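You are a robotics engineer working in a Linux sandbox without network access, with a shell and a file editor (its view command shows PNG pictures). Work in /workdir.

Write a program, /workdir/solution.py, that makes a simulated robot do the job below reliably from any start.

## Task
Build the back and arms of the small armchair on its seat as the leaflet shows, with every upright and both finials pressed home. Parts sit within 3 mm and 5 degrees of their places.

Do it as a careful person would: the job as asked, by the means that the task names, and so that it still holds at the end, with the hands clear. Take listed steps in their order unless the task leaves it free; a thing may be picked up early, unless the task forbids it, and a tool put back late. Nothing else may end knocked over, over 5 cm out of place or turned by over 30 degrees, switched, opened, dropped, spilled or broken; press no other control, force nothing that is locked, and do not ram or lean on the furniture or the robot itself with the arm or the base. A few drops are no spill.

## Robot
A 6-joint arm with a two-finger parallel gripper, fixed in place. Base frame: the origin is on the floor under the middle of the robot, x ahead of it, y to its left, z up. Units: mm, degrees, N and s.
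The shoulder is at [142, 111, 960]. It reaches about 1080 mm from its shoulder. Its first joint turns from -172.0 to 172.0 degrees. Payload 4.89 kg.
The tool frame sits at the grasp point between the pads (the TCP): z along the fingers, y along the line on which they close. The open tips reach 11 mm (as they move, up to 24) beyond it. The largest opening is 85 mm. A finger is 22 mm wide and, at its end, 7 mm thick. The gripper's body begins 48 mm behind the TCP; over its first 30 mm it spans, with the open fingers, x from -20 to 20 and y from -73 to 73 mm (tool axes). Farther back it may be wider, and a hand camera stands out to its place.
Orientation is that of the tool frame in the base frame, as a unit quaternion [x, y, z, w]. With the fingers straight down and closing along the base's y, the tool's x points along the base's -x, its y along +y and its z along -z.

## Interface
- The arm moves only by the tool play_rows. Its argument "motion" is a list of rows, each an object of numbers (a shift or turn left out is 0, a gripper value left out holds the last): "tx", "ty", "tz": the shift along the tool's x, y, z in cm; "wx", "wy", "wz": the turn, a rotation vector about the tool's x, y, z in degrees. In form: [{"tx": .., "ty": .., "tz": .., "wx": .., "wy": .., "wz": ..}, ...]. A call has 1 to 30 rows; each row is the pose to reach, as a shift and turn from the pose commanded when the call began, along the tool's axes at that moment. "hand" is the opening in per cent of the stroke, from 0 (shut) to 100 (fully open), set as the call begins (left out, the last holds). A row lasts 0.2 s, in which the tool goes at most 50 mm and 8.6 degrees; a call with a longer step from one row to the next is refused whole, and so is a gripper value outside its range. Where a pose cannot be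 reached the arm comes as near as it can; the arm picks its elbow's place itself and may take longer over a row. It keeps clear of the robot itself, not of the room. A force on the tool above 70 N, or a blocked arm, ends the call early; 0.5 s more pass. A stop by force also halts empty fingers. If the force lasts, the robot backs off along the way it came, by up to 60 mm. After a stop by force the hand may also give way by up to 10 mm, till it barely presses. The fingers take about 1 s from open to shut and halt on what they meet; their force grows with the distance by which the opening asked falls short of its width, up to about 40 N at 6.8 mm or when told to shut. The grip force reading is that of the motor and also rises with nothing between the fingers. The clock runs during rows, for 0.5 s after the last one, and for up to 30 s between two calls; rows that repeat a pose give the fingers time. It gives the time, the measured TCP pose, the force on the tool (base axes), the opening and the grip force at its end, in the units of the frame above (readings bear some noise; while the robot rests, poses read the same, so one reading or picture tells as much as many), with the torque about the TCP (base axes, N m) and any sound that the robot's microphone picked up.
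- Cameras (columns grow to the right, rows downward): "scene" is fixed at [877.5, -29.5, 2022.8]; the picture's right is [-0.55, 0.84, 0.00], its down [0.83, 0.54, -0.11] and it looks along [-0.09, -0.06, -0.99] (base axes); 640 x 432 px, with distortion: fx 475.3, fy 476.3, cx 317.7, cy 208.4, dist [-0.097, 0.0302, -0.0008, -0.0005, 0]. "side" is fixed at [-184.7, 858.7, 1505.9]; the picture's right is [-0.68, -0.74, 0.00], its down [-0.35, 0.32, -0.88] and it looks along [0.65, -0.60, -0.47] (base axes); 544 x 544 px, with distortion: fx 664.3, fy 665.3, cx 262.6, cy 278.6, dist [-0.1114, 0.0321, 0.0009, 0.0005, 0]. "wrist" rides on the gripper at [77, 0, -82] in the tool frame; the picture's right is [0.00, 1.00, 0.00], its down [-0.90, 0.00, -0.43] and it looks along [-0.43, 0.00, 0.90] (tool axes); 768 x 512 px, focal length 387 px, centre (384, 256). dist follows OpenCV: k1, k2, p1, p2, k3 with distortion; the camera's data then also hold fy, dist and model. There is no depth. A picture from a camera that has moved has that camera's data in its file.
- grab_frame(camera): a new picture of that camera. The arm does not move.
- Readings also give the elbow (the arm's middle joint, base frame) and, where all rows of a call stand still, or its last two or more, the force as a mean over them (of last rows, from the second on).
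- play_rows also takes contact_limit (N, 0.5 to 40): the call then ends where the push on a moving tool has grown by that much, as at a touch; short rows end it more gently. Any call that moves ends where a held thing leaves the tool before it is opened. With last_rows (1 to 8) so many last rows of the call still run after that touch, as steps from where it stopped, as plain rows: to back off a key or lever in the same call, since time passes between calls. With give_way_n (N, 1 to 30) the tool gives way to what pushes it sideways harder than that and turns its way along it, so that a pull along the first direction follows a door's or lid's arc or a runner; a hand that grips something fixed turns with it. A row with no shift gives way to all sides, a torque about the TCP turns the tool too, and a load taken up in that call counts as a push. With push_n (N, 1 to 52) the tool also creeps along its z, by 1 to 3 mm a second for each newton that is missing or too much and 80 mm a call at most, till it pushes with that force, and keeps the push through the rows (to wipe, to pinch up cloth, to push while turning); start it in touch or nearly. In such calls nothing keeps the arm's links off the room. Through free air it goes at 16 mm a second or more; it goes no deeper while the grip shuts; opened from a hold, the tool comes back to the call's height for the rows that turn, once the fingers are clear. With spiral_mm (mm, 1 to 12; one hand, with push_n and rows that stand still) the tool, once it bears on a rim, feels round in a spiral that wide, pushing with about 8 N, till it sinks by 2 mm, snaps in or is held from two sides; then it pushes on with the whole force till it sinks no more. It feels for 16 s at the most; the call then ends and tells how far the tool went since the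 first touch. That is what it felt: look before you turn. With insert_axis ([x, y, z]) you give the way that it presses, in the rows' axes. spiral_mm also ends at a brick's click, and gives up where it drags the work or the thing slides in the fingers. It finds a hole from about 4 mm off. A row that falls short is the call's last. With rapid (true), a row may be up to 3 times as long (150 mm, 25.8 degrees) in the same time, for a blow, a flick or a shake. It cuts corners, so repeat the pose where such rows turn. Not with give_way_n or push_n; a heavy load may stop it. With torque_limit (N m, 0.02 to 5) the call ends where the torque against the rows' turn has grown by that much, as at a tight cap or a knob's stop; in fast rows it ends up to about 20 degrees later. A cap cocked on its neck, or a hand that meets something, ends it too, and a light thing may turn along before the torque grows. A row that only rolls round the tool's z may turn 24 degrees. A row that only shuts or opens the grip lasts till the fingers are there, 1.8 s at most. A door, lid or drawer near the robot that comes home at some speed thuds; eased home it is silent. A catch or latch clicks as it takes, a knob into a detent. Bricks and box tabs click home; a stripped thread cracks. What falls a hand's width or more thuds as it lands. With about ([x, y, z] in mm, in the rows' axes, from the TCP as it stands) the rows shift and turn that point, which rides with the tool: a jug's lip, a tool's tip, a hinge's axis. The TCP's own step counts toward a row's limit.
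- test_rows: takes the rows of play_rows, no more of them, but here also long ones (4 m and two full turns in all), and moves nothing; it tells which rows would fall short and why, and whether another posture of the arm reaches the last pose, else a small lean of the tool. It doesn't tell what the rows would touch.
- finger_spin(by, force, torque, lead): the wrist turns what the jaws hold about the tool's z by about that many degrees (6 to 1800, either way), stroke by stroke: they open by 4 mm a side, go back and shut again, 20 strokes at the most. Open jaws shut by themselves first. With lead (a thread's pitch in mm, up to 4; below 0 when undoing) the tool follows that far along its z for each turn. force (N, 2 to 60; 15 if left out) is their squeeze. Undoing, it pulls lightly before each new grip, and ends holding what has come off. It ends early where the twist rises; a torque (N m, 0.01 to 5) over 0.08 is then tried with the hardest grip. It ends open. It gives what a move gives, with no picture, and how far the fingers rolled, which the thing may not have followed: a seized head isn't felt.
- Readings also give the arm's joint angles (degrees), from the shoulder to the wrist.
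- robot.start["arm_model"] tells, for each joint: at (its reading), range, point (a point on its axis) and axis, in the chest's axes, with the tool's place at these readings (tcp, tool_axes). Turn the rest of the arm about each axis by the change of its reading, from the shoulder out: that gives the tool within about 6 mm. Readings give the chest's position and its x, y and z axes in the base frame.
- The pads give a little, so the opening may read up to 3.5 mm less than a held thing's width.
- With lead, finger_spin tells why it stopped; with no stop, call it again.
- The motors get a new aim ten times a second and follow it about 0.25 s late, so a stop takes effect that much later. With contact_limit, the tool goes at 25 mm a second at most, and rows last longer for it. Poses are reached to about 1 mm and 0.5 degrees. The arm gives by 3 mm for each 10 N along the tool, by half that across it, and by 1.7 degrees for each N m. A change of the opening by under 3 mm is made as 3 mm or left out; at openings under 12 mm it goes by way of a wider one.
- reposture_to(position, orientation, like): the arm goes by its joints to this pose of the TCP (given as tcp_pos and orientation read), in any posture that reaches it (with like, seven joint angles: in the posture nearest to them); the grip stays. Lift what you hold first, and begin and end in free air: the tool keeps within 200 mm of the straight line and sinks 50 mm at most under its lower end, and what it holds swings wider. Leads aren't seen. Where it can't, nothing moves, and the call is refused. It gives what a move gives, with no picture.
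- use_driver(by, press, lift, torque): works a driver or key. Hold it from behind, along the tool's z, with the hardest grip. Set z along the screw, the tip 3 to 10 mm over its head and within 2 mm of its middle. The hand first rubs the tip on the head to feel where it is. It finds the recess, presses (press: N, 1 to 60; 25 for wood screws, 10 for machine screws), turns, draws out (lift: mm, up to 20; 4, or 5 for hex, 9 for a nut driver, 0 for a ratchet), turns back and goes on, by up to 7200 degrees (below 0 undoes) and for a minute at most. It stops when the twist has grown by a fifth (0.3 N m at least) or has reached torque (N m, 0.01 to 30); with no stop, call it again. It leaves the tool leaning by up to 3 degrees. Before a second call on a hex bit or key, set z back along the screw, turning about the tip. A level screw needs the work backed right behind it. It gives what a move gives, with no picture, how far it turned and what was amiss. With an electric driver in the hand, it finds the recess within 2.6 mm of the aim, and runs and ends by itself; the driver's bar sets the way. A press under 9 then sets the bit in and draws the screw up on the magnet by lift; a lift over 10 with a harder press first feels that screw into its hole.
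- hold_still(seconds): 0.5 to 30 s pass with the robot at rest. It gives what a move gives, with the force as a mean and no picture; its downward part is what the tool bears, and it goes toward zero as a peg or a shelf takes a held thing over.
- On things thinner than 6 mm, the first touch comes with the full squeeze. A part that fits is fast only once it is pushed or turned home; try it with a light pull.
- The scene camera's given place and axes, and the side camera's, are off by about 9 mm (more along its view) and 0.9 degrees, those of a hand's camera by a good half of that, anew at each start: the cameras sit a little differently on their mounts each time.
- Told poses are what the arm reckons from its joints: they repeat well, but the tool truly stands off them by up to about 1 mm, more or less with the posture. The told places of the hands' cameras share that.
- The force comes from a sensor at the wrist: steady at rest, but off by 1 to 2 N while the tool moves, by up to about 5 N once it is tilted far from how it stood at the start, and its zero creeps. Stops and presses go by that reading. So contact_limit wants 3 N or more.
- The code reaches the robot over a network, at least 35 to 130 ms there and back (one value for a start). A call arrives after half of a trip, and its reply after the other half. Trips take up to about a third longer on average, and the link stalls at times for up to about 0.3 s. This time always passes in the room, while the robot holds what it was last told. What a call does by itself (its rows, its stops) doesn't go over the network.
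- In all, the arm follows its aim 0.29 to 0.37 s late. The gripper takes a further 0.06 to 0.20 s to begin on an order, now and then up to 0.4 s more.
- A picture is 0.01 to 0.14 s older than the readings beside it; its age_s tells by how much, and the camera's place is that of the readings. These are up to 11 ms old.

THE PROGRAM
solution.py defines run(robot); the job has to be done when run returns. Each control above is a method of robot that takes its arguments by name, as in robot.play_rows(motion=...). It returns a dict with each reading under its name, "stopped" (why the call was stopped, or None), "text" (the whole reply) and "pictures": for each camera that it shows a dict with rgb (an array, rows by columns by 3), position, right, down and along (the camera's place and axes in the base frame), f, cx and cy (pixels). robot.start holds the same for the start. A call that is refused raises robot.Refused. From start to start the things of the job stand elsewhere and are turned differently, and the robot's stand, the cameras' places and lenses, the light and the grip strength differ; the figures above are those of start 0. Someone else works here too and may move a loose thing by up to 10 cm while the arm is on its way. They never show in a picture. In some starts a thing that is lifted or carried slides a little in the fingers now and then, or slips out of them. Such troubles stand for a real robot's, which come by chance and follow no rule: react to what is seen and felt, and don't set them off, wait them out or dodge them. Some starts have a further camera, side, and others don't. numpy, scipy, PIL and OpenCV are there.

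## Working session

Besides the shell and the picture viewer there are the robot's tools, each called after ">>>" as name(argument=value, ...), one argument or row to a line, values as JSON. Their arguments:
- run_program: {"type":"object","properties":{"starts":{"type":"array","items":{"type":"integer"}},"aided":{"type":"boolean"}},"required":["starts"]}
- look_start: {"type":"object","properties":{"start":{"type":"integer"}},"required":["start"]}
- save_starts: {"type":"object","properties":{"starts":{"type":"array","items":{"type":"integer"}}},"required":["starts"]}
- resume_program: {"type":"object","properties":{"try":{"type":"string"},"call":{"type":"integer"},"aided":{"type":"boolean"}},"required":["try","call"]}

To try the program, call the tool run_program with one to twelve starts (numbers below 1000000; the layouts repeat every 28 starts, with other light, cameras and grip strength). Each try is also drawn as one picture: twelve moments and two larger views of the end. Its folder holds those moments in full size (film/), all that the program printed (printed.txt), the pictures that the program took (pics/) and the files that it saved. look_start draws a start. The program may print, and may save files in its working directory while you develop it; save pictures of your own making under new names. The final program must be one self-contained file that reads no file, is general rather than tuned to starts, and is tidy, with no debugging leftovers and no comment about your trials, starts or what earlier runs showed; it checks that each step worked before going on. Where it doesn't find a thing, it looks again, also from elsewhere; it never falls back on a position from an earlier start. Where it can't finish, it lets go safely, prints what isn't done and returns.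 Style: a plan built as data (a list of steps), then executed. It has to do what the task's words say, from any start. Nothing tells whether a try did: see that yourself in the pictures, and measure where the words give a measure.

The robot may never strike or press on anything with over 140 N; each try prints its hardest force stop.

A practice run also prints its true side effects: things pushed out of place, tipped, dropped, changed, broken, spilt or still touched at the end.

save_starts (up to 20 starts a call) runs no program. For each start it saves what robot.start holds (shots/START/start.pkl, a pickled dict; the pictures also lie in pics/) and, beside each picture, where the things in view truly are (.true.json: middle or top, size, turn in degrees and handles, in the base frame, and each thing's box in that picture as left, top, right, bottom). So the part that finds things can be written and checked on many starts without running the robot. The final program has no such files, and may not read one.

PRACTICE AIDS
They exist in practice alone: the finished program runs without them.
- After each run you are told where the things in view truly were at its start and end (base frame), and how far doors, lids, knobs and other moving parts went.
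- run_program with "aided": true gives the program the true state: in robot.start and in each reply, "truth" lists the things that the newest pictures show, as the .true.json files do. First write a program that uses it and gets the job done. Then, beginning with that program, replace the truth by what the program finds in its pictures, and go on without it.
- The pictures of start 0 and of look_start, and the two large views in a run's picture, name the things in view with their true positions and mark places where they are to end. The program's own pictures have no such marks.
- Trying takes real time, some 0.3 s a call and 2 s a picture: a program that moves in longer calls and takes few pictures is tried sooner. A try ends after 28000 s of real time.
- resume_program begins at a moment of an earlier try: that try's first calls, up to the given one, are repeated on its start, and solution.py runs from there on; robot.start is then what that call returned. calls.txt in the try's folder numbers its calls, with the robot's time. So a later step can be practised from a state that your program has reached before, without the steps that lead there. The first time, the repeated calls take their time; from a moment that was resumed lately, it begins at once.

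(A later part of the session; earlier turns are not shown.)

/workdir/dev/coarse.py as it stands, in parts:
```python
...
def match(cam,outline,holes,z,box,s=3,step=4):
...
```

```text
                                                                                                                                                                                                                                                                                                                                                                                                                                                                                                                                                                                                                                                                                                                                                                                                                                                                                                                                                                                                                                                                                                                                                                                                                                                                                                                                                                                                                                                                                                                                                                                                                                                                                                                                                                                                                                                                                                                                                                                                                                                                                                                                                                                    .
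calls 522 real 1000 cpu 49

start 8: the program ran to its end; ended at 1010 s after 356 calls; force stops 0; side effects: armchair post1 is still touched; picture: runs/014_start8/film.png
truly, at the start (base frame, mm): chair arm middle [693.0, -483.0, 749.0], turned -76.0 degrees; chair arm middle [656.0, -581.0, 749.0], turned 89.0 degrees; curved crest rail middle [840.0, 297.0, 761.0], turned -10.0 degrees; back post middle [755.0, 194.0, 883.0], turned -84.0 degrees; back post middle [761.0, 138.0, 883.0], turned -84.0 degrees; long spindle middle [700.0, 188.0, 863.0], turned -84.0 degrees; long spindle middle [705.0, 132.0, 863.0], turned -84.0 degrees; long spindle middle [644.0, 182.0, 863.0], turned -84.0 degrees; long spindle middle [650.0, 126.0, 863.0], turned -84.0 degrees; long spindle middle [591.0, 148.0, 863.0], turned -84.0 degrees; arm stump middle [773.0, -325.0, 814.0], turned -89.0 degrees; arm stump middle [774.0, -381.0, 814.0], turned -89.0 degrees; short spindle middle [717.0, -327.0, 814.0], turned -89.0 degrees; short spindle middle [718.0, -383.0, 814.0], turned -89.0 degrees; ball finial middle [661.0, -328.0, 791.0], turned -89.0 degrees; ball finial middle [662.0, -384.0, 791.0], turned -89.0 degrees
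truly, at the end (base frame, mm): chair arm middle [693.0, -483.0, 749.0], turned -76.0 degrees; chair arm middle [656.0, -581.0, 749.0], turned 89.0 degrees; curved crest rail middle [840.0, 297.0, 761.0], turned -10.0 degrees; back post middle [797.0, 15.0, 913.0], turned -143.0 degrees; back post middle [801.0, -219.0, 882.0], turned -110.0 degrees; long spindle middle [816.0, -25.0, 861.0], turned -101.0 degrees; long spindle middle [816.0, -176.0, 861.0], turned -101.0 degrees; long spindle middle [824.0, -62.0, 861.0], turned -105.0 degrees; long spindle middle [824.0, -138.0, 862.0], turned -34.0 degrees; long spindle middle [826.0, -100.0, 861.0], turned -108.0 degrees; arm stump middle [773.0, -325.0, 814.0], turned -89.0 degrees; arm stump middle [774.0, -381.0, 814.0], turned -89.0 degrees; short spindle middle [717.0, -327.0, 814.0], turned -89.0 degrees; short spindle middle [718.0, -383.0, 814.0], turned -89.0 degrees; ball finial middle [661.0, -328.0, 791.0], turned -89.0 degrees; ball finial middle [662.0, -384.0, 791.0], turned -89.0 degrees
[ 1.  -1.2 -0.1] gap 22.9 43.9   
[356] TROUBLE the back post doesn't go into its place in enter<press_in<carry_out<_carry2
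Stopped, as holding. Not done: press in a back post, press in a short spindle, press in a short spindle, press in a arm stump, press in a arm stump, put on a chair arm, put on a chair arm, put on a crest rail, press on a finial, press on a finial.
                                                                                                                                                                                                                                                                                                                                                                                                                                                                                                                                                                                                                                                                                                                                                                                                                                                                                                                                                                                                                                                                                                                                                                                                                                                                                                                                                                                                                                                                                                                                                                                                                                                                                                                                                                                                                                                                                                                                                                                                                                                                                                                                                                                    .
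calls 356 real 702 cpu 28

start 9: the program ran to its end; ended at 1672 s after 652 calls; force stops 0; side effects: none; picture: runs/014_start9/film.png
truly, at the start (base frame, mm): chair arm middle [834.0, -371.0, 749.0], turned -89.0 degrees; chair arm middle [744.0, -503.0, 749.0], turned -105.0 degrees; curved crest rail middle [693.0, 440.0, 761.0], turned -179.0 degrees; back post middle [813.0, 316.0, 883.0], turned -85.0 degrees; back post middle [818.0, 260.0, 883.0], turned -85.0 degrees; long spindle middle [757.0, 312.0, 863.0], turned -85.0 degrees; long spindle middle [762.0, 256.0, 863.0], turned -85.0 degrees; long spindle middle [702.0, 307.0, 863.0], turned -85.0 degrees; long spindle middle [706.0, 251.0, 863.0], turned -85.0 degrees; long spindle middle [648.0, 275.0, 863.0], turned -85.0 degrees; arm stump middle [869.0, -233.0, 814.0], turned -88.0 degrees; arm stump middle [871.0, -289.0, 814.0], turned -88.0 degrees; short spindle middle [813.0, -236.0, 814.0], turned -88.0 degrees; short spindle middle [815.0, -292.0, 814.0], turned -88.0 degrees; ball finial middle [757.0, -238.0, 791.0], turned -88.0 degrees; ball finial middle [759.0, -294.0, 791.0], turned -88.0 degrees
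truly, at the end (base frame, mm): chair arm middle [708.0, 120.0, 876.0], turned -90.0 degrees; chair arm middle [709.0, -120.0, 876.0], turned -90.0 degrees; curved crest rail middle [805.0, 0.0, 983.0], turned -90.0 degrees; back post middle [797.0, 120.0, 882.0], turned -142.0 degrees; back post middle [798.0, -120.0, 882.0], turned -64.0 degrees; long spindle middle [813.0, 76.0, 861.0], turned -159.0 degrees; long spindle middle [814.0, -76.0, 861.0], turned -35.0 degrees; long spindle middle [821.0, 39.0, 861.0], turned -97.0 degrees; long spindle middle [821.0, -37.0, 861.0], turned -28.0 degrees; long spindle middle [824.0, 0.0, 861.0], turned -99.0 degrees; arm stump middle [632.0, -121.0, 812.0], turned -66.0 degrees; arm stump middle [631.0, 119.0, 812.0], turned -61.0 degrees; short spindle middle [715.0, -120.0, 812.0], turned -81.0 degrees; short spindle middle [714.0, 120.0, 812.0], turned -57.0 degrees; ball finial middle [798.0, -120.0, 1020.0], turned -88.0 degrees; ball finial middle [797.0, 120.0, 1020.0], turned -59.0 degrees
7]    shift<press<press_in  [ 790.1  119.6 1030.6] F [-2.1  1.  12. ] gap 26.4 28.9  snap 
[648]    shift<relax<press  [ 790.1  119.5 1030.5] F [ 0.  -0.4  3.5] gap 26.4 28.7   
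[649]    shift<relax<press  [ 790.2  119.5 1030.6] F [ 0.1 -0.4 -0.2] gap 26.4 29.0   
[650]    set_gap<let_go<press_in {'hand': 44.7} [ 790.1  119.5 1030.6] F [-0.3 -0.1 -0.8] gap 37.6 0.0   
                                                                                                                                                                                                                                                                                                                                                                                                                                                                                                                                                                                                                                                                                                                                                                                                                                                                                                                                                                                                                                                                                                                                                                                                                                                                                                                                                                                                                                                                                                                                                                                                                                                                                                                                                                                                                                                                                                                                                                                                                                                                                                                                                                                    .
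calls 652 real 1205 cpu 37

start 10: the program ran to its end; ended at 1468 s after 588 calls; force stops 0; side effects: none; picture: runs/014_start10/film.png
truly, at the start (base frame, mm): chair arm middle [743.0, -547.0, 749.0], turned -88.0 degrees; chair arm middle [652.0, -676.0, 749.0], turned -63.0 degrees; curved crest rail middle [800.0, 282.0, 761.0], turned -161.0 degrees; back post middle [842.0, 162.0, 883.0], turned -86.0 degrees; back post middle [846.0, 107.0, 883.0], turned -86.0 degrees; long spindle middle [786.0, 158.0, 863.0], turned -86.0 degrees; long spindle middle [790.0, 102.0, 863.0], turned -86.0 degrees; long spindle middle [730.0, 154.0, 863.0], turned -86.0 degrees; long spindle middle [734.0, 98.0, 863.0], turned -86.0 degrees; long spindle middle [676.0, 122.0, 863.0], turned -86.0 degrees; arm stump middle [758.0, -368.0, 814.0], turned -93.0 degrees; arm stump middle [755.0, -424.0, 814.0], turned -93.0 degrees; short spindle middle [702.0, -366.0, 814.0], turned -93.0 degrees; short spindle middle [699.0, -422.0, 814.0], turned -93.0 degrees; ball finial middle [646.0, -363.0, 791.0], turned -93.0 degrees; ball finial middle [644.0, -419.0, 791.0], turned -93.0 degrees
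truly, at the end (base frame, mm): chair arm middle [709.0, -271.0, 876.0], turned -90.0 degrees; chair arm middle [710.0, -31.0, 876.0], turned -90.0 degrees; curved crest rail middle [806.0, -150.0, 983.0], turned -90.0 degrees; back post middle [798.0, -30.0, 882.0], turned -136.0 degrees; back post middle [798.0, -270.0, 882.0], turned -114.0 degrees; long spindle middle [814.0, -74.0, 861.0], turned -172.0 degrees; long spindle middle [814.0, -226.0, 861.0], turned -95.0 degrees; long spindle middle [822.0, -112.0, 861.0], turned -107.0 degrees; long spindle middle [822.0, -188.0, 861.0], turned -88.0 degrees; long spindle middle [824.0, -150.0, 861.0], turned -110.0 degrees; arm stump middle [632.0, -271.0, 812.0], turned -73.0 degrees; arm stump middle [632.0, -30.0, 813.0], turned -66.0 degrees; short spindle middle [715.0, -270.0, 813.0], turned -95.0 degrees; short spindle middle [715.0, -30.0, 812.0], turned -45.0 degrees; ball finial middle [798.0, -270.0, 1020.0], turned -122.0 degrees; ball finial middle [798.0, -30.0, 1020.0], turned -59.0 degrees
  
[583]    shift<press<press_in  [ 790.8  -29.3 1031.9] F [ 0.8  3.8 20.4] gap 26.7 39.1  snap 
[584]    shift<relax<press  [ 791.   -29.2 1031.9] F [-2.4  2.8  7.7] gap 26.7 39.0   
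[585]    shift<relax<press  [ 791.   -29.3 1031.9] F [0.9 2.3 6. ] gap 26.7 38.6   
[586]    set_gap<let_go<press_in {'hand': 44.7} [ 790.7  -29.7 1031.1] F [0.9 2.3 4.2] gap 38.3 0.1   
                                                                                                                                                                                                                                                                                                                                                                                                                                                                                                                                                                                                                                                                                                                                                                                                                                                                                                                                                                                                                                                                                                                                                                                                                                                                                                                                                                                                                                                                                                                                                                                                                                                                                                                                                                                                                                                                                                                                                                                                                                                                                                                                                                                    .
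calls 588 real 1019 cpu 37

start 11: the program ran to its end; ended at 1467 s after 599 calls; force stops 0; side effects: none; picture: runs/014_start11/film.png
truly, at the start (base frame, mm): chair arm middle [857.0, -545.0, 749.0], turned -91.0 degrees; chair arm middle [876.0, -677.0, 749.0], turned -47.0 degrees; curved crest rail middle [910.0, 290.0, 761.0], turned 175.0 degrees; back post middle [870.0, 149.0, 883.0], turned -88.0 degrees; back post middle [871.0, 93.0, 883.0], turned -88.0 degrees; long spindle middle [814.0, 148.0, 863.0], turned -88.0 degrees; long spindle middle [815.0, 92.0, 863.0], turned -88.0 degrees; long spindle middle [758.0, 146.0, 863.0], turned -88.0 degrees; long spindle middle [759.0, 90.0, 863.0], turned -88.0 degrees; long spindle middle [703.0, 117.0, 863.0], turned -88.0 degrees; arm stump middle [849.0, -372.0, 814.0], turned -79.0 degrees; arm stump middle [859.0, -427.0, 814.0], turned -79.0 degrees; short spindle middle [794.0, -382.0, 814.0], turned -79.0 degrees; short spindle middle [804.0, -437.0, 814.0], turned -79.0 degrees; ball finial middle [739.0, -393.0, 791.0], turned -79.0 degrees; ball finial middle [749.0, -448.0, 791.0], turned -79.0 degrees
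truly, at the end (base frame, mm): chair arm middle [808.0, -270.0, 876.0], turned -90.0 degrees; chair arm middle [809.0, -30.0, 876.0], turned -90.0 degrees; curved crest rail middle [905.0, -150.0, 983.0], turned -90.0 degrees; back post middle [898.0, -30.0, 882.0], turned -144.0 degrees; back post middle [897.0, -270.0, 882.0], turned -110.0 degrees; long spindle middle [913.0, -74.0, 861.0], turned -104.0 degrees; long spindle middle [913.0, -226.0, 861.0], turned -100.0 degrees; long spindle middle [921.0, -112.0, 861.0], turned -107.0 degrees; long spindle middle [921.0, -188.0, 861.0], turned -39.0 degrees; long spindle middle [923.0, -150.0, 861.0], turned -109.0 degrees; arm stump middle [731.0, -270.0, 812.0], turned -75.0 degrees; arm stump middle [732.0, -30.0, 812.0], turned -54.0 degrees; short spindle middle [814.0, -270.0, 812.0], turned -70.0 degrees; short spindle middle [815.0, -30.0, 812.0], turned -51.0 degrees; ball finial middle [897.0, -270.0, 1020.0], turned -71.0 degrees; ball finial middle [898.0, -30.0, 1020.0], turned -48.0 degrees
3]    shift<press<press_in  [ 890.2  -28.9 1031.7] F [ 1.7  0.3 16.4] gap 26.0 42.0  snap 
[594]    shift<relax<press  [ 890.4  -28.9 1031.8] F [-2.5  0.   6.3] gap 26.0 42.1   
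[595]    shift<relax<press  [ 890.4  -28.9 1031.8] F [ 0.3 -0.1  1.6] gap 26.0 41.5   
[596]    set_gap<let_go<press_in {'hand': 44.7} [ 890.4  -28.9 1031.8] F [ 0.3 -0.1  1.1] gap 38.4 0.0   
                                                                                                                                                                                                                                                                                                                                                                                                                                                                                                                                                                                                                                                                                                                                                                                                                                                                                                                                                                                                                                                                                                                                                                                                                                                                                                                                                                                                                                                                                                                                                                                                                                                                                                                                                                                                                                                                                                                                                                                                                                                                                                                                                                                    .
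calls 599 real 1019 cpu 63

start 15: the program ran to its end; ended at 1476 s after 573 calls; force stops 0; side effects: none; picture: runs/014_start15/film.png
truly, at the start (base frame, mm): chair arm middle [832.0, -348.0, 749.0], turned -84.0 degrees; chair arm middle [762.0, -456.0, 749.0], turned -103.0 degrees; curved crest rail middle [790.0, 433.0, 761.0], turned 4.0 degrees; back post middle [947.0, 283.0, 883.0], turned -86.0 degrees; back post middle [951.0, 227.0, 883.0], turned -86.0 degrees; long spindle middle [891.0, 279.0, 863.0], turned -86.0 degrees; long spindle middle [895.0, 223.0, 863.0], turned -86.0 degrees; long spindle middle [835.0, 275.0, 863.0], turned -86.0 degrees; long spindle middle [839.0, 219.0, 863.0], turned -86.0 degrees; long spindle middle [781.0, 243.0, 863.0], turned -86.0 degrees; arm stump middle [786.0, -218.0, 814.0], turned -92.0 degrees; arm stump middle [784.0, -274.0, 814.0], turned -92.0 degrees; short spindle middle [730.0, -216.0, 814.0], turned -92.0 degrees; short spindle middle [728.0, -272.0, 814.0], turned -92.0 degrees; ball finial middle [674.0, -214.0, 791.0], turned -92.0 degrees; ball finial middle [672.0, -270.0, 791.0], turned -92.0 degrees
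truly, at the end (base frame, mm): chair arm middle [760.0, 120.0, 876.0], turned -90.0 degrees; chair arm middle [759.0, -120.0, 876.0], turned -90.0 degrees; curved crest rail middle [856.0, 0.0, 983.0], turned -90.0 degrees; back post middle [849.0, 120.0, 882.0], turned -126.0 degrees; back post middle [848.0, -120.0, 882.0], turned -100.0 degrees; long spindle middle [865.0, 76.0, 861.0], turned -164.0 degrees; long spindle middle [864.0, -76.0, 861.0], turned -104.0 degrees; long spindle middle [872.0, 38.0, 861.0], turned -167.0 degrees; long spindle middle [872.0, -38.0, 861.0], turned -31.0 degrees; long spindle middle [875.0, 0.0, 861.0], turned -104.0 degrees; arm stump middle [682.0, -120.0, 812.0], turned -86.0 degrees; arm stump middle [683.0, 120.0, 812.0], turned -61.0 degrees; short spindle middle [765.0, -120.0, 812.0], turned -82.0 degrees; short spindle middle [766.0, 120.0, 812.0], turned -59.0 degrees; ball finial middle [848.0, -120.0, 1020.0], turned -105.0 degrees; ball finial middle [849.0, 120.0, 1020.0], turned -61.0 degrees
[568]    shift<press<press_in  [ 841.5  118.4 1031.7] F [ 1.2  1.5 14.5] gap 26.4 42.4  snap 
[569]    shift<relax<press  [ 842.   118.2 1031.7] F [0.6 1.2 6. ] gap 26.4 42.7   
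[570]    shift<relax<press  [ 842.   118.3 1031.7] F [-0.1  1.2  1.1] gap 26.4 43.1   
[571]    set_gap<let_go<press_in {'hand': 44.7} [ 842.   118.3 1031.7] F [-1.1  1.5 -0.3] gap 38.0 0.0   
                                                                                                                                                                                                                                                                                                                                                                                                                                                                                                                                                                                                                                                                                                                                                                                                                                                                                                                                                                                                                                                                                                                                                                                                                                                                                                                                                                                                                                                                                                                                                                                                                                                                                                                                                                                                                                                                                                                                                                                                                                                                                                                                                                                    .
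calls 573 real 1162 cpu 37

start 16: the program ran to its end; ended at 123 s after 42 calls; force stops 0; side effects: armchair crest is still touched; picture: runs/014_start16/film.png
truly, at the start (base frame, mm): chair arm middle [866.0, -533.0, 749.0], turned -88.0 degrees; chair arm middle [747.0, -677.0, 749.0], turned -39.0 degrees; curved crest rail middle [814.0, 292.0, 761.0], turned -176.0 degrees; back post middle [899.0, 128.0, 883.0], turned -94.0 degrees; back post middle [895.0, 72.0, 883.0], turned -94.0 degrees; long spindle middle [843.0, 133.0, 863.0], turned -94.0 degrees; long spindle middle [839.0, 77.0, 863.0], turned -94.0 degrees; long spindle middle [787.0, 137.0, 863.0], turned -94.0 degrees; long spindle middle [783.0, 81.0, 863.0], turned -94.0 degrees; long spindle middle [729.0, 113.0, 863.0], turned -94.0 degrees; arm stump middle [813.0, -352.0, 814.0], turned -70.0 degrees; arm stump middle [832.0, -405.0, 814.0], turned -70.0 degrees; short spindle middle [760.0, -372.0, 814.0], turned -70.0 degrees; short spindle middle [780.0, -424.0, 814.0], turned -70.0 degrees; ball finial middle [708.0, -391.0, 791.0], turned -70.0 degrees; ball finial middle [727.0, -444.0, 791.0], turned -70.0 degrees
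truly, at the end (base frame, mm): chair arm middle [866.0, -533.0, 749.0], turned -88.0 degrees; chair arm middle [747.0, -677.0, 749.0], turned -39.0 degrees; curved crest rail middle [815.0, 292.0, 801.0], turned -176.0 degrees; back post middle [899.0, 128.0, 883.0], turned -94.0 degrees; back post middle [895.0, 72.0, 883.0], turned -94.0 degrees; long spindle middle [843.0, 133.0, 863.0], turned -94.0 degrees; long spindle middle [839.0, 77.0, 863.0], turned -94.0 degrees; long spindle middle [787.0, 137.0, 863.0], turned -94.0 degrees; long spindle middle [783.0, 81.0, 863.0], turned -94.0 degrees; long spindle middle [729.0, 113.0, 863.0], turned -94.0 degrees; arm stump middle [813.0, -352.0, 814.0], turned -70.0 degrees; arm stump middle [832.0, -405.0, 814.0], turned -70.0 degrees; short spindle middle [760.0, -372.0, 814.0], turned -70.0 degrees; short spindle middle [780.0, -424.0, 814.0], turned -70.0 degrees; ball finial middle [708.0, -391.0, 791.0], turned -70.0 degrees; ball finial middle [727.0, -444.0, 791.0], turned -70.0 degrees
ds ready, press in a long spindle, press in a long spindle, press in a long spindle, press in a long spindle, press in a long spindle, press in a back post, press in a back post, press in a short spindle, press in a short spindle, press in a arm stump, press in a arm stump, put on a chair arm, put on a chair arm, put on a crest rail, press on a finial, press on a finial.
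                                                                                                                                                                                                                                                                                                                                                                                                                                                                                                                                                                                                                                                                                                                                                                                                                                                                                                                                                                                                                                                                                                                                                                                                                                                                                                                                                                                                                                                                                                                                                                                                                                                                                                                                                                                                                                                                                                                                                                                                                                                                                                                                                                                    .
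calls 42 real 97 cpu 19

start 22: the program ran to its end; ended at 1661 s after 640 calls; force stops 0; side effects: none; picture: runs/014_start22/film.png
truly, at the start (base frame, mm): chair arm middle [873.0, -450.0, 749.0], turned -94.0 degrees; chair arm middle [825.0, -574.0, 749.0], turned 111.0 degrees; curved crest rail middle [923.0, 296.0, 761.0], turned -167.0 degrees; back post middle [867.0, 187.0, 883.0], turned -89.0 degrees; back post middle [867.0, 131.0, 883.0], turned -89.0 degrees; long spindle middle [811.0, 187.0, 863.0], turned -89.0 degrees; long spindle middle [811.0, 131.0, 863.0], turned -89.0 degrees; long spindle middle [755.0, 186.0, 863.0], turned -89.0 degrees; long spindle middle [755.0, 130.0, 863.0], turned -89.0 degrees; long spindle middle [699.0, 157.0, 863.0], turned -89.0 degrees; arm stump middle [918.0, -310.0, 814.0], turned -84.0 degrees; arm stump middle [923.0, -366.0, 814.0], turned -84.0 degrees; short spindle middle [862.0, -316.0, 814.0], turned -84.0 degrees; short spindle middle [867.0, -371.0, 814.0], turned -84.0 degrees; ball finial middle [806.0, -321.0, 791.0], turned -84.0 degrees; ball finial middle [812.0, -377.0, 791.0], turned -84.0 degrees
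truly, at the end (base frame, mm): chair arm middle [809.0, 21.0, 876.0], turned -90.0 degrees; chair arm middle [809.0, -220.0, 876.0], turned -90.0 degrees; curved crest rail middle [906.0, -99.0, 983.0], turned -90.0 degrees; back post middle [898.0, 21.0, 882.0], turned -142.0 degrees; back post middle [898.0, -219.0, 882.0], turned -59.0 degrees; long spindle middle [914.0, -23.0, 861.0], turned -105.0 degrees; long spindle middle [914.0, -175.0, 861.0], turned -46.0 degrees; long spindle middle [922.0, -61.0, 861.0], turned -114.0 degrees; long spindle middle [922.0, -137.0, 861.0], turned -88.0 degrees; long spindle middle [924.0, -99.0, 861.0], turned -109.0 degrees; arm stump middle [732.0, -220.0, 812.0], turned -93.0 degrees; arm stump middle [732.0, 21.0, 812.0], turned -59.0 degrees; short spindle middle [815.0, -219.0, 812.0], turned -61.0 degrees; short spindle middle [815.0, 21.0, 812.0], turned -58.0 degrees; ball finial middle [898.0, -219.0, 1020.0], turned -79.0 degrees; ball finial middle [898.0, 21.0, 1020.0], turned -56.0 degrees
4]    shift<press<press_in  [ 889.5   20.2 1031.4] F [-5.5  0.3 12.3] gap 26.7 35.2  snap 
[635]    shift<relax<press  [ 889.6   20.2 1031.4] F [-4.  -0.3  3.6] gap 26.7 34.4   
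[636]    shift<relax<press  [ 889.6   20.2 1031.4] F [-1.   0.5  0.5] gap 26.7 35.1   
[637]    set_gap<let_go<press_in {'hand': 44.7} [ 890.2   19.2 1031.5] F [-0.5 -0.1 -1.6] gap 37.5 0.1   
                                                                                                                                                                                                                                                                                                                                                                                                                                                                                                                                                                                                                                                                                                                                                                                                                                                                                                                                                                                                                                                                                                                                                                                                                                                                                                                                                                                                                                                                                                                                                                                                                                                                                                                                                                                                                                                                                                                                                                                                                                                                                                                                                                                    .
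calls 640 real 1172 cpu 41
```

```bash
cd /workdir; grep -c . runs/014_*/printed.txt | tr '\n' ' '; echo; grep -h "" /dev/null; for r in runs/014_*; do echo "$r: $(grep -c 'spiral<' $r/printed.txt) spirals, $(grep -c 'touch_off' $r/printed.txt) touch"; grep "TROUBLE" $r/printed.txt | cut -c1-150; done; tail -8 runs/014_start16/printed.txt | cut -c1-200 | grep -v "^ *\.$"
```

```text
runs/014_start0/printed.txt:318 runs/014_start10/printed.txt:360 runs/014_start11/printed.txt:375 runs/014_start15/printed.txt:440 runs/014_start16/printed.txt:24 runs/014_start22/printed.txt:445 runs/014_start3/printed.txt:440 runs/014_start4/printed.txt:143 runs/014_start6/printed.txt:257 runs/014_start7/printed.txt:346 runs/014_start8/printed.txt:320 runs/014_start9/printed.txt:442 
runs/014_start0: 6 spirals, 6 touch
[499] TROUBLE the hand was stopped in row 5: the force on the tool changed by as much as was asked; the commanded pose now lies on the row's line, as 
runs/014_start10: 6 spirals, 12 touch
runs/014_start11: 7 spirals, 14 touch
runs/014_start15: 15 spirals, 10 touch
runs/014_start16: 0 spirals, 0 touch
[42] TROUBLE the crest rail doesn't come free in take<move_aside<lay_ready<carry_out
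runs/014_start22: 12 spirals, 12 touch
runs/014_start3: 17 spirals, 10 touch
[575] TROUBLE the crest rail doesn't go into its place in enter<thread<carry_out<_carry2
runs/014_start4: 2 spirals, 0 touch
[31] TROUBLE the crest rail isn't where it was in take<move_aside<lay_ready<carry_out
[231] TROUBLE the long spindle doesn't show in the fingers in see_in_hand<outer<enter<press_in
runs/014_start6: 11 spirals, 8 touch
[39] TROUBLE the fingers missed the chair arm in take<move_aside<lay_ready<carry_out
[328] TROUBLE the back post doesn't go into its place in enter<press_in<carry_out<_carry2
runs/014_start7: 8 spirals, 8 touch
[522] TROUBLE the hand was stopped in row 5: the force on the tool changed by as much as was asked; the commanded pose now lies on the row's line, as 
runs/014_start8: 14 spirals, 14 touch
[356] TROUBLE the back post doesn't go into its place in enter<press_in<carry_out<_carry2
runs/014_start9: 10 spirals, 14 touch
[33]    set_gap<take<move_aside {'hand': 47.1} [783.5 215.8 992.6] F [-1.4 -0.2 -0.5] gap 40.0 0.0   
[39] fit#5 take crest rail moved [ 0.9 -0.3  0.   0.   0.   0. ] share 1.00 yaw -85.9 true-fit [1.8 1.5 0.8] yaw -176.0 tilt 0
[41]    set_gap<take<move_aside {'hand': 0.0} [814.9 279.9 785.6] F [-2.9  1.8 13.4] gap 21.2 41.2   
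[42]    shift<take<move_aside {'contact_limit': 6} [814.8 279.5 820.2] F [-1.2  0.1 -1.2] gap 20.8 40.2   
[42] TROUBLE the crest rail doesn't come free in take<move_aside<lay_ready<carry_out
Stopped, as holding. Not done: lay the boards ready, press in a long spindle, press in a long spindle, press in a long spindle, press in a long spindle, press in a long spindle, press in a back post, 
                                                                                                                                                                                                        
calls 42 real 97 cpu 19
```

```bash
cd /workdir; for r in 0 3 4 6 7 8 9 10 11 15 22; do echo "== $r"; grep "see_in_hand" runs/014_start$r/printed.txt | sed -E 's/.*(fit#[0-9]+) see_in_hand [0-9. ]*([a-z ]+) moved/\1 \2/; s/ yaw [-0-9.]+//g; s/  +/ /g; s/\[ /[/g' | awk '{gsub(/\[|\]/," "); n=0; for(i=1;i<=NF;i++) if($i=="share") k=i; m=0; for(i=k-6;i<k-3;i++) m+=$i*$i; t=0; for(i=k+3;i<k+6;i++) t+=$i*$i; if(m>2.5||t>6) print}' | head -12; done
```

```text
== 0
fit#10 long spindle  0.9 -0.9 -0.6 -0.2 -0.8 -0.   share 0.92 true-fit  -0.3 2.5 1.1  tilt 0
fit#11 long spindle  -0.5 -0. 0. -0.1 -0.2 0.   share 0.96 true-fit  0.6 2.9 0.3  tilt 1
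fit#15 long spindle  1.7 -0.1 0. 0.1 -1. 0.   share 0.99 true-fit  1.7 1.8 0.8  tilt 0
fit#18 long spindle  0.6 -1. -0.2 -0.2 -0.7 -0.   share 0.97 true-fit  0.2 2.6 0.5  tilt 0
fit#25 back post  0.1 -0.1 0. -0.1 -0.3 -0.   share 0.97 true-fit  2.3 1.3 0.2  tilt 1
fit#43 chair arm  -1.1 -0.4 -3.5 0. 1.3 0.2  share 0.83 true-fit  2. 2.5 2.   tilt 0
fit#49 chair arm  0.8 -0.4 0.8 -0.1 0.3 0.1  share 0.79 true-fit  1.1 2.3 -0.7  tilt 0
fit#55 crest rail  -0.1 5.7 5.2 -0.7 -0.2 -0.2  share 0.74 true-fit  -0.4 -5.9 -5.3  tilt 0
fit#56 crest rail  -0.5 3.6 5.6 -0.6 -0.1 -0.2  share 0.78 true-fit  0.8 -9.5 -9.7  tilt 1
== 3
fit#10 long spindle  0.8 0. -0.6 0.3 -0.9 -0.   share 0.95 true-fit  -0. 2. 1.6  tilt 0
fit#14 long spindle  0.7 0.4 -0.1 0.1 -1.1 0.   share 0.98 true-fit  3. -0.2 0.7  tilt 1
fit#17 long spindle  1.2 -0.5 -0.5 0. -1. -0.   share 0.95 true-fit  0.5 1.8 1.8  tilt 0
fit#18 long spindle  -0.6 0. 0. -0. -0.2 0.   share 0.95 true-fit  0.9 2.3 1.7  tilt 1
fit#24 back post  0.7 -0.5 0.3 -0.2 -0.9 -0.   share 0.95 true-fit  2.2 1.1 0.4  tilt 0
fit#30 short spindle  2.4 0.6 -2. 0.5 -1.2 0.   share 0.98 true-fit  -1.2 0.7 3.2  tilt 1
fit#34 short spindle  1.2 -0.1 -1.1 0.2 -1. -0.   share 0.98 true-fit  -0.4 0.4 1.6  tilt 1
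fit#45 chair arm  -0.5 -0.5 5.1 -0. -1.3 0.   share 0.87 true-fit  0.8 0.5 -2.7  tilt 0
fit#49 chair arm  -0. -0.4 4.8 -0. -1.1 0.1  share 0.82 true-fit  0.7 0.8 -2.3  tilt 0
fit#53 crest rail  0.8 -2.8 2.1 -1.4 0.1 -0.1  share 0.91 true-fit  -1.2 1.7 -0.9  tilt 0
fit#54 crest rail  0.1 -1.5 0.3 0.3 0. 0.1  share 0.86 true-fit  -1.1 3.7 -1.8  tilt 1
fit#55 crest rail  0.1 0.3 -0.9 -1. 0. 0.   share 0.92 true-fit  -1.3 2.7 -0.1  tilt 0
== 4
fit#26 long spindle  -1.1 1.4 -7.8 0.3 0.5 0.   share 0.35 true-fit  7.3 -36.2 -33.1  tilt 1
== 6
fit#31 back post  -0.1 0.3 0.7 0.2 -0.6 -0.   share 0.96 true-fit  1.6 2.1 0.1  tilt 0
fit#32 back post  3.2 -3.3 6. -1.5 -1.8 -0.   share 0.92 true-fit  1.6 2.6 -0.2  tilt 4
fit#33 back post  2. 0.2 -0. -0.1 -1.2 0.   share 0.86 true-fit  2.6 2.7 0.9  tilt 1
fit#34 back post  1.4 -1.5 5. -0.6 -0.9 0.   share 0.97 true-fit  3.1 3. -0.7  tilt 2
fit#35 back post  1.8 0.4 0. 0.1 -0.6 0.   share 0.96 true-fit  3.2 3.2 0.2  tilt 2
== 7
fit#11 long spindle  1.1 -0.7 -1.5 -0.1 -1. -0.   share 0.98 true-fit  0.4 0.9 0.2  tilt 0
fit#34 short spindle  1.6 -0.8 -0.3 -0.3 -1.2 -0.   share 1.00 true-fit  -0.4 0.3 1.7  tilt 0
fit#44 chair arm  -1.5 0.2 -6. 0. 2.3 0.   share 0.78 true-fit  1.2 0.1 3.4  tilt 0
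fit#54 crest rail  0.5 5.3 0.2 0.7 -0.1 -0.1  share 0.60 true-fit  -0.4 -6. -2.6  tilt 3
fit#55 crest rail  -0.5 3. 6.6 -0.2 -0. -0.1  share 0.70 true-fit  -0.4 -8. -8.4  tilt 1
== 8
fit#7 long spindle  -1.4 1.1 -0.5 0. 0.4 0.   share 0.99 true-fit  0.3 -0.7 -0.   tilt 1
fit#23 long spindle  -1.9 0.9 -9.9 0.4 0.8 -0.   share 0.73 true-fit  6.7 -1.2 13.8  tilt 11
fit#24 long spindle  -14.9 -0.2 1.1 -0.1 8.5 0.   share 0.96 true-fit  4.2 -1.7 -1.6  tilt 11
fit#28 back post  -0. 0. 0. -0.1 -0.4 0.   share 0.89 true-fit  2.6 -1. 0.5  tilt 1
fit#32 back post  -0.5 3.3 6.5 1.3 0. -0.   share 0.78 true-fit  0.6 -2.7 -0.   tilt 2
fit#33 back post  0.3 0.2 0. 0.2 -0.2 -0.   share 0.88 true-fit  0.8 -2.4 0.2  tilt 1
fit#34 back post  -6.9 -1.8 3.3 -0.7 3.2 0.   share 0.60 true-fit  2.5 -3. 3.1  tilt 6
fit#35 back post  -2.7 0. 0. -0. 1.3 0.   share 0.90 true-fit  1.6 -3. 0.1  tilt 4
== 9
fit#7 long spindle  -0.7 -0.9 -2.2 -0.5 0.5 0.   share 1.00 true-fit  0. -0.1 2.1  tilt 2
fit#8 long spindle  -2.1 0.2 0. 0. 0.8 0.   share 0.98 true-fit  0.6 0.6 0.6  tilt 1
fit#17 long spindle  1.1 -1. 0.6 -0.5 -0.8 -0.   share 0.93 true-fit  0.9 1.4 -0.3  tilt 0
fit#18 long spindle  0.5 0.6 -0.1 0.1 -0.9 0.   share 0.98 true-fit  2.1 2.3 0.7  tilt 1
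fit#25 back post  -0.7 -0.2 -2.7 -0.1 -0.3 0.   share 0.97 true-fit  1.6 1. -0.9  tilt 1
fit#26 back post  2.1 0.3 -0. 0. -1.6 0.   share 0.96 true-fit  2.7 1.8 0.7  tilt 0
fit#29 back post  -0.6 -1.4 1.8 -0.7 -0.2 0.   share 0.96 true-fit  1.7 -0.9 -0.9  tilt 1
fit#30 back post  2.8 -0.4 -0. -0.2 -1.9 -0.   share 0.89 true-fit  2.7 -2.4 0.8  tilt 0
fit#43 arm stump  3.4 -0.4 -14.4 -0.2 -2.5 -0.   share 0.88 true-fit  -1.3 -0.4 1.5  tilt 2
fit#47 chair arm  -0.4 0.1 3.9 0. -0.8 0.   share 0.92 true-fit  2. 0. -1.3  tilt 0
fit#51 chair arm  -0.8 -0.3 4.1 0. -0.8 0.1  share 0.85 true-fit  1.7 0.6 -2.3  tilt 0
fit#59 ball finial  -1.5 0.1 1.2 -0. 0.7 -0.   share 0.62 true-fit  1.1 -0.1 -0.1  tilt 0
== 10
fit#16 long spindle  -2.6 0.9 -3.2 0.1 1.1 0.   share 1.00 true-fit  -2.3 -1.1 3.5  tilt 2
fit#17 long spindle  -3.3 -0. 0.1 -0.1 1.6 0.   share 0.99 true-fit  -2.5 -1.5 0.6  tilt 1
fit#38 arm stump  -4. 0.4 -1. 0. 1.6 0.   share 0.95 true-fit  -1. -1. 0.6  tilt 3
fit#42 arm stump  -4.8 0.6 -1. 0. 2.1 0.   share 0.92 true-fit  -0.5 -1. 1.   tilt 3
fit#50 chair arm  -1.4 0.5 0.7 0. 0.1 -0.1  share 0.83 true-fit  1.2 -1.2 -0.7  tilt 0
fit#58 ball finial  -1.6 0.4 1.4 -0.1 0.5 -0.   share 0.73 true-fit  1.2 -0.9 0.1  tilt 1
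fit#61 ball finial  -1.1 0.7 1.3 -0. 0.6 -0.   share 0.67 true-fit  0.2 -1.1 0.1  tilt 1
== 11
fit#11 long spindle  1.8 -0.2 0.2 -0.1 -1.2 -0.   share 0.99 true-fit  0. 0.3 0.7  tilt 0
fit#33 short spindle  -1.6 -0.3 0. -0.2 0.3 0.   share 0.95 true-fit  0. -1.1 0.1  tilt 1
fit#36 short spindle  1.5 1. -0.4 0.5 -1.1 0.   share 0.95 true-fit  -0.4 -0.9 1.6  tilt 1
fit#47 chair arm  -1.1 0.2 -2.2 0. 1.1 0.2  share 0.82 true-fit  1.5 -0.4 1.4  tilt 0
fit#60 crest rail  0.2 2.2 0.8 0.2 -0.1 0.   share 0.97 true-fit  -0.1 -3.5 0.5  tilt 1
fit#64 ball finial  1.2 0.3 5.4 0. 0. 0.   share 0.72 true-fit  -1.6 -0.5 -4.3  tilt 1
== 15
fit#14 long spindle  0.3 -0. -2.9 -0.1 -0. 0.   share 0.99 true-fit  -0.6 0.5 1.5  tilt 2
fit#24 back post  0.7 -1.6 0.4 -0.8 -0.7 0.   share 0.96 true-fit  0.9 0.4 0.2  tilt 1
fit#29 back post  1.5 -2.8 5.6 -1.3 -0.9 -0.   share 0.95 true-fit  0.5 -0.3 -0.3  tilt 2
fit#46 chair arm  -2.5 -0.1 0.8 -0. 0.5 -0.   share 0.85 true-fit  1.1 0.7 -3.7  tilt 3
fit#50 chair arm  -2.9 -0.3 0.5 0. 0.5 0.   share 0.79 true-fit  1.3 0.2 -4.   tilt 3
fit#54 crest rail  0.6 -5.3 3.6 -2.5 0.6 -0.   share 0.90 true-fit  -0.8 3.8 -1.9  tilt 0
fit#55 crest rail  0.4 1.7 -1.6 -1.1 0.1 -0.1  share 0.95 true-fit  -0.8 2.1 -0.3  tilt 0
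fit#59 ball finial  -1.1 -0.1 1.5 -0.1 0.8 -0.   share 0.63 true-fit  0.5 -0.1 0.   tilt 0
== 22
fit#12 long spindle  0.7 -0.3 -0.1 0.1 -1.1 0.   share 0.98 true-fit  2.7 0.9 1.2  tilt 1
fit#19 long spindle  0.8 -0.1 -0.1 0.1 -1.2 0.   share 0.93 true-fit  2.1 2.6 1.3  tilt 1
fit#20 long spindle  -5.9 0.1 0.8 0. 3. -0.   share 0.89 true-fit  3.9 4.7 5.1  tilt 9
fit#21 long spindle  -5. 0.6 0.1 0.1 3.3 -0.   share 0.96 true-fit  3.4 3.7 0.5  tilt 6
fit#27 back post  0.7 -0.4 0.5 -0.2 -1. -0.   share 0.95 true-fit  2.1 1.7 0.2  tilt 1
fit#33 short spindle  1.8 1. -0.5 0.5 -1.1 0.   share 0.95 true-fit  0.8 0.3 0.7  tilt 1
fit#58 crest rail  0.7 2.3 -0.4 0.1 -0.1 -0.1  share 0.60 true-fit  -0.7 -2.1 1.2  tilt 1
fit#62 ball finial  -1.4 -0. 2.6 0. 0.4 -0.   share 0.56 true-fit  2.3 0. -1.8  tilt 0
fit#65 ball finial  -2.1 0.3 2.4 -0. 0.7 -0.   share 0.62 true-fit  3. 0.8 -1.8  tilt 1
```

```bash
cd /workdir; cat > dev/log.sh <<'P'
#!/bin/bash
# log.sh RUN FROMCALL TOCALL
awk -v a=$2 -v b=$3 'match($0,/^\[[0-9]+\]/){n=substr($0,2,RLENGTH-2)+0; if(n>=a&&n<=b) print}' /workdir/runs/$1/printed.txt | sed -E "s/contact_limit/lim/; s/stopped in row/row/; s/see_in_hand [0-9. ]*/inhand /; s/  +/ /g; s/\[ /[/g; s/ \]/]/g; s/<(press_in|thread|carry_out)//; s/[{}']//g" | cut -c1-${4:-170}
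P
chmod +x dev/log.sh; grep calibrated runs/014_start0/printed.txt; dev/log.sh 014_start0 40 135
```

```text
[17] calibrated [0.91, 3.14, 5.19, -0.86, -0.02, 0.12] [897.97, -51.48, 739.78, -0.02, -0.0, 0.0] 0.11
[17] calibrated [0.65, 2.75, 5.33, -0.9, 0.01, 0.11] [897.94, -51.62, 739.58, -0.02, -0.0, 0.0] 0.13
[45] fit#6 take long spindle moved [-0.5 0.1 0. 0. 0. 0.] share 0.88 yaw 20.7 true-fit [0.6 1.1 0.4] yaw -83.0 tilt 0
[49] set_gap<take<fetch hand: 0.0 [687.6 237.2 852.6] F [-0.8 -0.7 1.9] gap 14.3 39.6 
[50] shift<take<fetch lim: 6 [688.3 237.7 897.7] F [-1.4 -1.3 1.] gap 14.3 39.7 
[56] fit#7 inhand long spindle moved [0.6 -0.8 -0.3 -0.3 -0.5 0.] share 1.00 yaw -3.3 true-fit [0.9 1.2 0.8] yaw -107.0 tilt 0
[60] shift<feel_down<enter lim: 5 [918.8 -51.2 859.7] F [-1.1 -2.4 0.3] gap 14.3 39.6 row 11: touch 
[61] shift<press [918.6 -51. 859.6] F [-0.9 -3.1 3.3] gap 14.3 39.9 
[62] shift<press [918.3 -51.3 857.3] F [-1.5 -2.2 3.4] gap 14.3 40.0 
[63] shift<press [918.4 -51.2 856.4] F [-1.8 -1.9 6.3] gap 14.3 39.8 
[64] shift<press [918.5 -51.2 855.4] F [-2. -2.8 10.] gap 14.3 39.4 
[65] shift<press [918.2 -51.4 854.6] F [-1.8 -2.5 13.2] gap 14.3 39.3 
[66] shift<press [918.3 -51.2 850.9] F [-0.9 -1.8 10.4] gap 14.3 39.9 snap 
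[67] shift<relax<press [918.8 -51. 850.7] F [-1.6 -2.4 4.8] gap 14.3 40.1 
[68] shift<relax<press [918.8 -51.2 850.7] F [-1. -1.8 2.2] gap 14.3 39.9 
[69] set_gap<let_go hand: 30.6 [918.3 -50.5 850.9] F [-1.6 -1.7 1.4] gap 25.9 0.0 
[70] === step 3 press in a long spindle t=198
[72] fit#8 locate 0.80 0.80 tall rack moved [0. 0.5 0. 0. 0. -0.] share 0.80 yaw 6.6 
[73] set_gap<take<fetch hand: 30.6 [774.3 145.4 1022.5] F [-0.1 2.4 0.6] gap 25.9 0.2 
[79] fit#9 take long spindle moved [-0.4 -0.7 0. 0. 0. 0.] share 0.91 yaw 17.5 true-fit [-0.5 1.5 0.4] yaw -83.0 tilt 0
[81] set_gap<take<fetch hand: 0.0 [746.6 216.6 852.7] F [-1.3 -0.5 2.4] gap 14.3 39.6 
[82] shift<take<fetch lim: 6 [746.6 216.3 897.3] F [-0.3 -1.4 1.5] gap 14.3 39.7 
[88] fit#10 inhand long spindle moved [0.9 -0.9 -0.6 -0.2 -0.8 -0.] share 0.92 yaw 64.1 true-fit [-0.3 2.5 1.1] yaw -36.0 tilt 0
[92] shift<touch_off<enter lim: 4 [910.4 -109.3 867.1] F [-0.7 2.8 2.] gap 14.3 39.9 row 16: touch 
[93] shift<touch_off<enter [910.3 -109.2 879.2] F [-0.2 1.7 0.5] gap 14.3 39.9 
[94] fit#11 inhand long spindle moved [-0.5 -0. 0. -0.1 -0.2 0.] share 0.96 yaw 63.7 true-fit [0.6 2.9 0.3] yaw -37.0 tilt 1
[98] shift<feel_down<enter lim: 5 [919.4 -92.3 860.] F [0.7 1.3 -1.4] gap 14.3 39.5 row 11: touch 
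[99] shift<press [918.9 -93. 860.4] F [1. 2.7 3.7] gap 14.3 40.0 
[100] shift<press [919. -93.1 857.8] F [0.5 2.2 5.1] gap 14.3 40.0 
[101] shift<press [919. -93.2 856.8] F [-0.1 2.3 7.5] gap 14.3 40.1 
[102] shift<press [918.8 -92.8 856.1] F [0.1 2.1 10.5] gap 14.3 39.9 
[103] shift<press [918.9 -93.1 855.2] F [-0.2 3. 13.2] gap 14.3 40.1 
[104] shift<press [918.9 -93.4 851.4] F [0.5 2.5 13.] gap 14.3 39.9 snap 
[105] shift<relax<press [918.6 -92.9 851.4] F [2.5 1.5 4.] gap 14.3 39.9 
[106] set_gap<let_go hand: 30.6 [918.7 -92.9 851.4] F [-0.1 2.2 2.1] gap 25.5 0.0 
[107] === step 4 press in a long spindle t=280
[113] fit#12 locate 0.81 0.81 tall rack moved [-0.3 -0.2 0. 0. 0. 0.] share 0.81 yaw 6.7 
[114] set_gap<take<fetch hand: 30.6 [774.9 145.8 1022.] F [-0.4 1.8 0.4] gap 25.5 0.0 
[120] fit#13 take long spindle moved [-0.6 -0.6 0. 0. 0. 0.] share 0.96 yaw 21.8 true-fit [0.4 2.1 0.4] yaw -83.0 tilt 0
[122] set_gap<take<fetch hand: 0.0 [739.4 271.2 853.] F [-1. -0.3 2.1] gap 14.3 39.4 
[123] shift<take<fetch lim: 6 [739.5 271. 898.6] F [-1.5 -0.7 1.2] gap 14.3 39.8 
[129] fit#14 inhand long spindle moved [-0.5 -0.2 1.4 0. -0.2 -0.] share 1.00 yaw -5.9 true-fit [1.9 1.2 -0.7] yaw -111.0 tilt 0
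[133] shift<touch_off<enter lim: 4 [898.4 -11.1 867.3] F [-1. -2.1 1.7] gap 14.3 39.5 row 16: touch 
[134] shift<touch_off<enter [898.7 -10.7 878.9] F [-1.8 -2.1 1.4] gap 14.3 39.6 
[135] fit#15 inhand long spindle moved [1.7 -0.1 0. 0.1 -1. 0.] share 0.99 yaw -6.4 true-fit [1.7 1.8 0.8] yaw -112.0 tilt 0
```

```bash
cd /workdir; cat > dev/steps.py <<'P'
import re,sys,glob,numpy as np
for run in sys.argv[1:]:
  for f in sorted(glob.glob(f'runs/{run}/printed.txt')):
    T=open(f).read().split('=== step ')[1:]; out=[]
    for t in T:
        L=t.split('\n'); k=int(L[0].split()[0]); ev=[]; snap=None
        for l in L:
            m=re.search(r'\[\s*(-?[\d.]+)\s+(-?[\d.]+)\s+(-?[\d.]+)\s*\] F',l)
            if m:
                p=np.array(m.groups(),float)
                if 'feel_down' in l: ev.append(('f',p))
                elif 'spiral<' in l: ev.append(('s',p))
                elif 'touch_off' in l and 'limit' in l: ev.append(('T',None))
                if 'snap' in l: snap=p
            if 'TROUBLE' in l: ev.append(('!',None))
        if ev:
            ref=snap if snap is not None else ([p for _,p in ev if p is not None] or [0])[-1]
            out.append(f'{k}:'+''.join(c+('' if p is None else f'{(p-ref)[2]:.0f}') for c,p in ev))
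    print(f.split('/')[1],*out)
P
python dev/steps.py '014_*'
```

```text
014_start0 2:f9 3:Tf9 4:Tf9 5:f9 6:f8 7:Tf11s5f5 8:f12s5f4 9:f8 10:f9 11:f11s4f4 12:f10s4f4 13:f115f75f35f0 14:f112f72f32f0 15:f-279f0s0f0s0!
014_start10 2:f8 3:f8 4:f8 5:Tf12s4f4 6:Tf-140s-147f-147 7:f10s5f5 8:f9 9:Tf8 10:Tf-40s-48f-48 11:Tf11s4f4 12:Tf14s4f4 13:f113f72f32f0 14:f114f73f33f0 15:f17f0 16:f2 17:f2
014_start11 2:Tf8 3:Tf14s6f6 4:Tf18s8f8 5:f8 6:f14s5f5 7:f8 8:Tf10s5f5 9:Tf9 10:Tf13s5f5 11:f6 12:Tf13s4f4 13:f115f74f34f0 14:f114f73f33f0 15:f-224f20f12s0f0 16:f2 17:f1
014_start15 2:f8 3:Tf16s4f4 4:Tf16s5f5 5:f17s7f7 6:f16s6f6 7:Tf-165s-173f-173 8:f20s17f17s5Tf8 9:f14s4f4 10:Tf15s5f5 11:f14s4f4 12:f14s4f4 13:f112f72f32f0 14:f112f72f32f0 15:f55s55f55s55f46s-0f0 16:f14s6f6 17:f2
014_start16 1:!
014_start22 1:f0 2:f8 3:Tf-138s-146f-146 4:f8 5:Tf-132s-135f-135s-138Tf-140s-152f-152 6:f13s5f5 7:f10s5f5 8:f10s5f5 9:Tf23s12f12 10:Tf8 11:f13s4f4 12:Tf13s5f5 13:f114f74f33f0 14:f113f73f32f0 15:f-221f21f8s0f0 16:f13s2f2 17:f2
014_start3 2:f18s9f9 3:f16s4f4 4:Tf11s4f0 5:Tf-138s-146f-146 6:f13s4f4 7:f-165s-173f-173 8:f12s4f4 9:Tf12s5f5 10:Tf-41s-48f-48 11:f9 12:Tf13s4f4 13:f112f72f31f0 14:f112f71f31f-0s0f0 15:f33s0f0s0f4f0s-0f-0s-0f6f0s0f0s0!
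014_start4 1:!f0 2:f9 3:f-139s-148f-148 4:f12s4f4 5:f9 6:!
014_start6 1:!f0 2:f-139s-148f-147 3:Tf15s4f4 4:f15s4f4 5:f15s5f5 6:Tf16s6f6 7:f14s11f11s-0Tf9s5f4s-5Tf6s3f3s0!
014_start7 2:Tf12s5f5 3:Tf8 4:f8 5:f8 6:Tf19s9f9 7:f10s5f5 8:f8 9:f9 10:Tf-36s-49f-49 11:f13s4f4 12:f13s4f4 13:f115f75f34f0 14:f113f73f33f0 15:f-281f-0s0f0s0!
014_start8 2:Tf21s10f10 3:Tf-134s-141f-141 4:f14s4f4 5:Tf21s8f8 6:f-126s-129f-129s-131Tf-138s-145f-144 7:Tf14s4f4 8:f17s14f14s11Tf10s7f7s4Tf4s1f2s0!
014_start9 2:Tf15s5f4 3:f-139s-147f-147 4:f-139s-148f-148 5:Tf-139s-146f-147 6:Tf-137s-147f-147 7:Tf-160s-169f-169 8:Tf11s5f5 9:f8 10:f9 11:Tf10s5f5 12:Tf-27s-36f-36 13:f113f72f32f0 14:f112f72f32f0 15:f46s0f0 16:f2 17:f4
```

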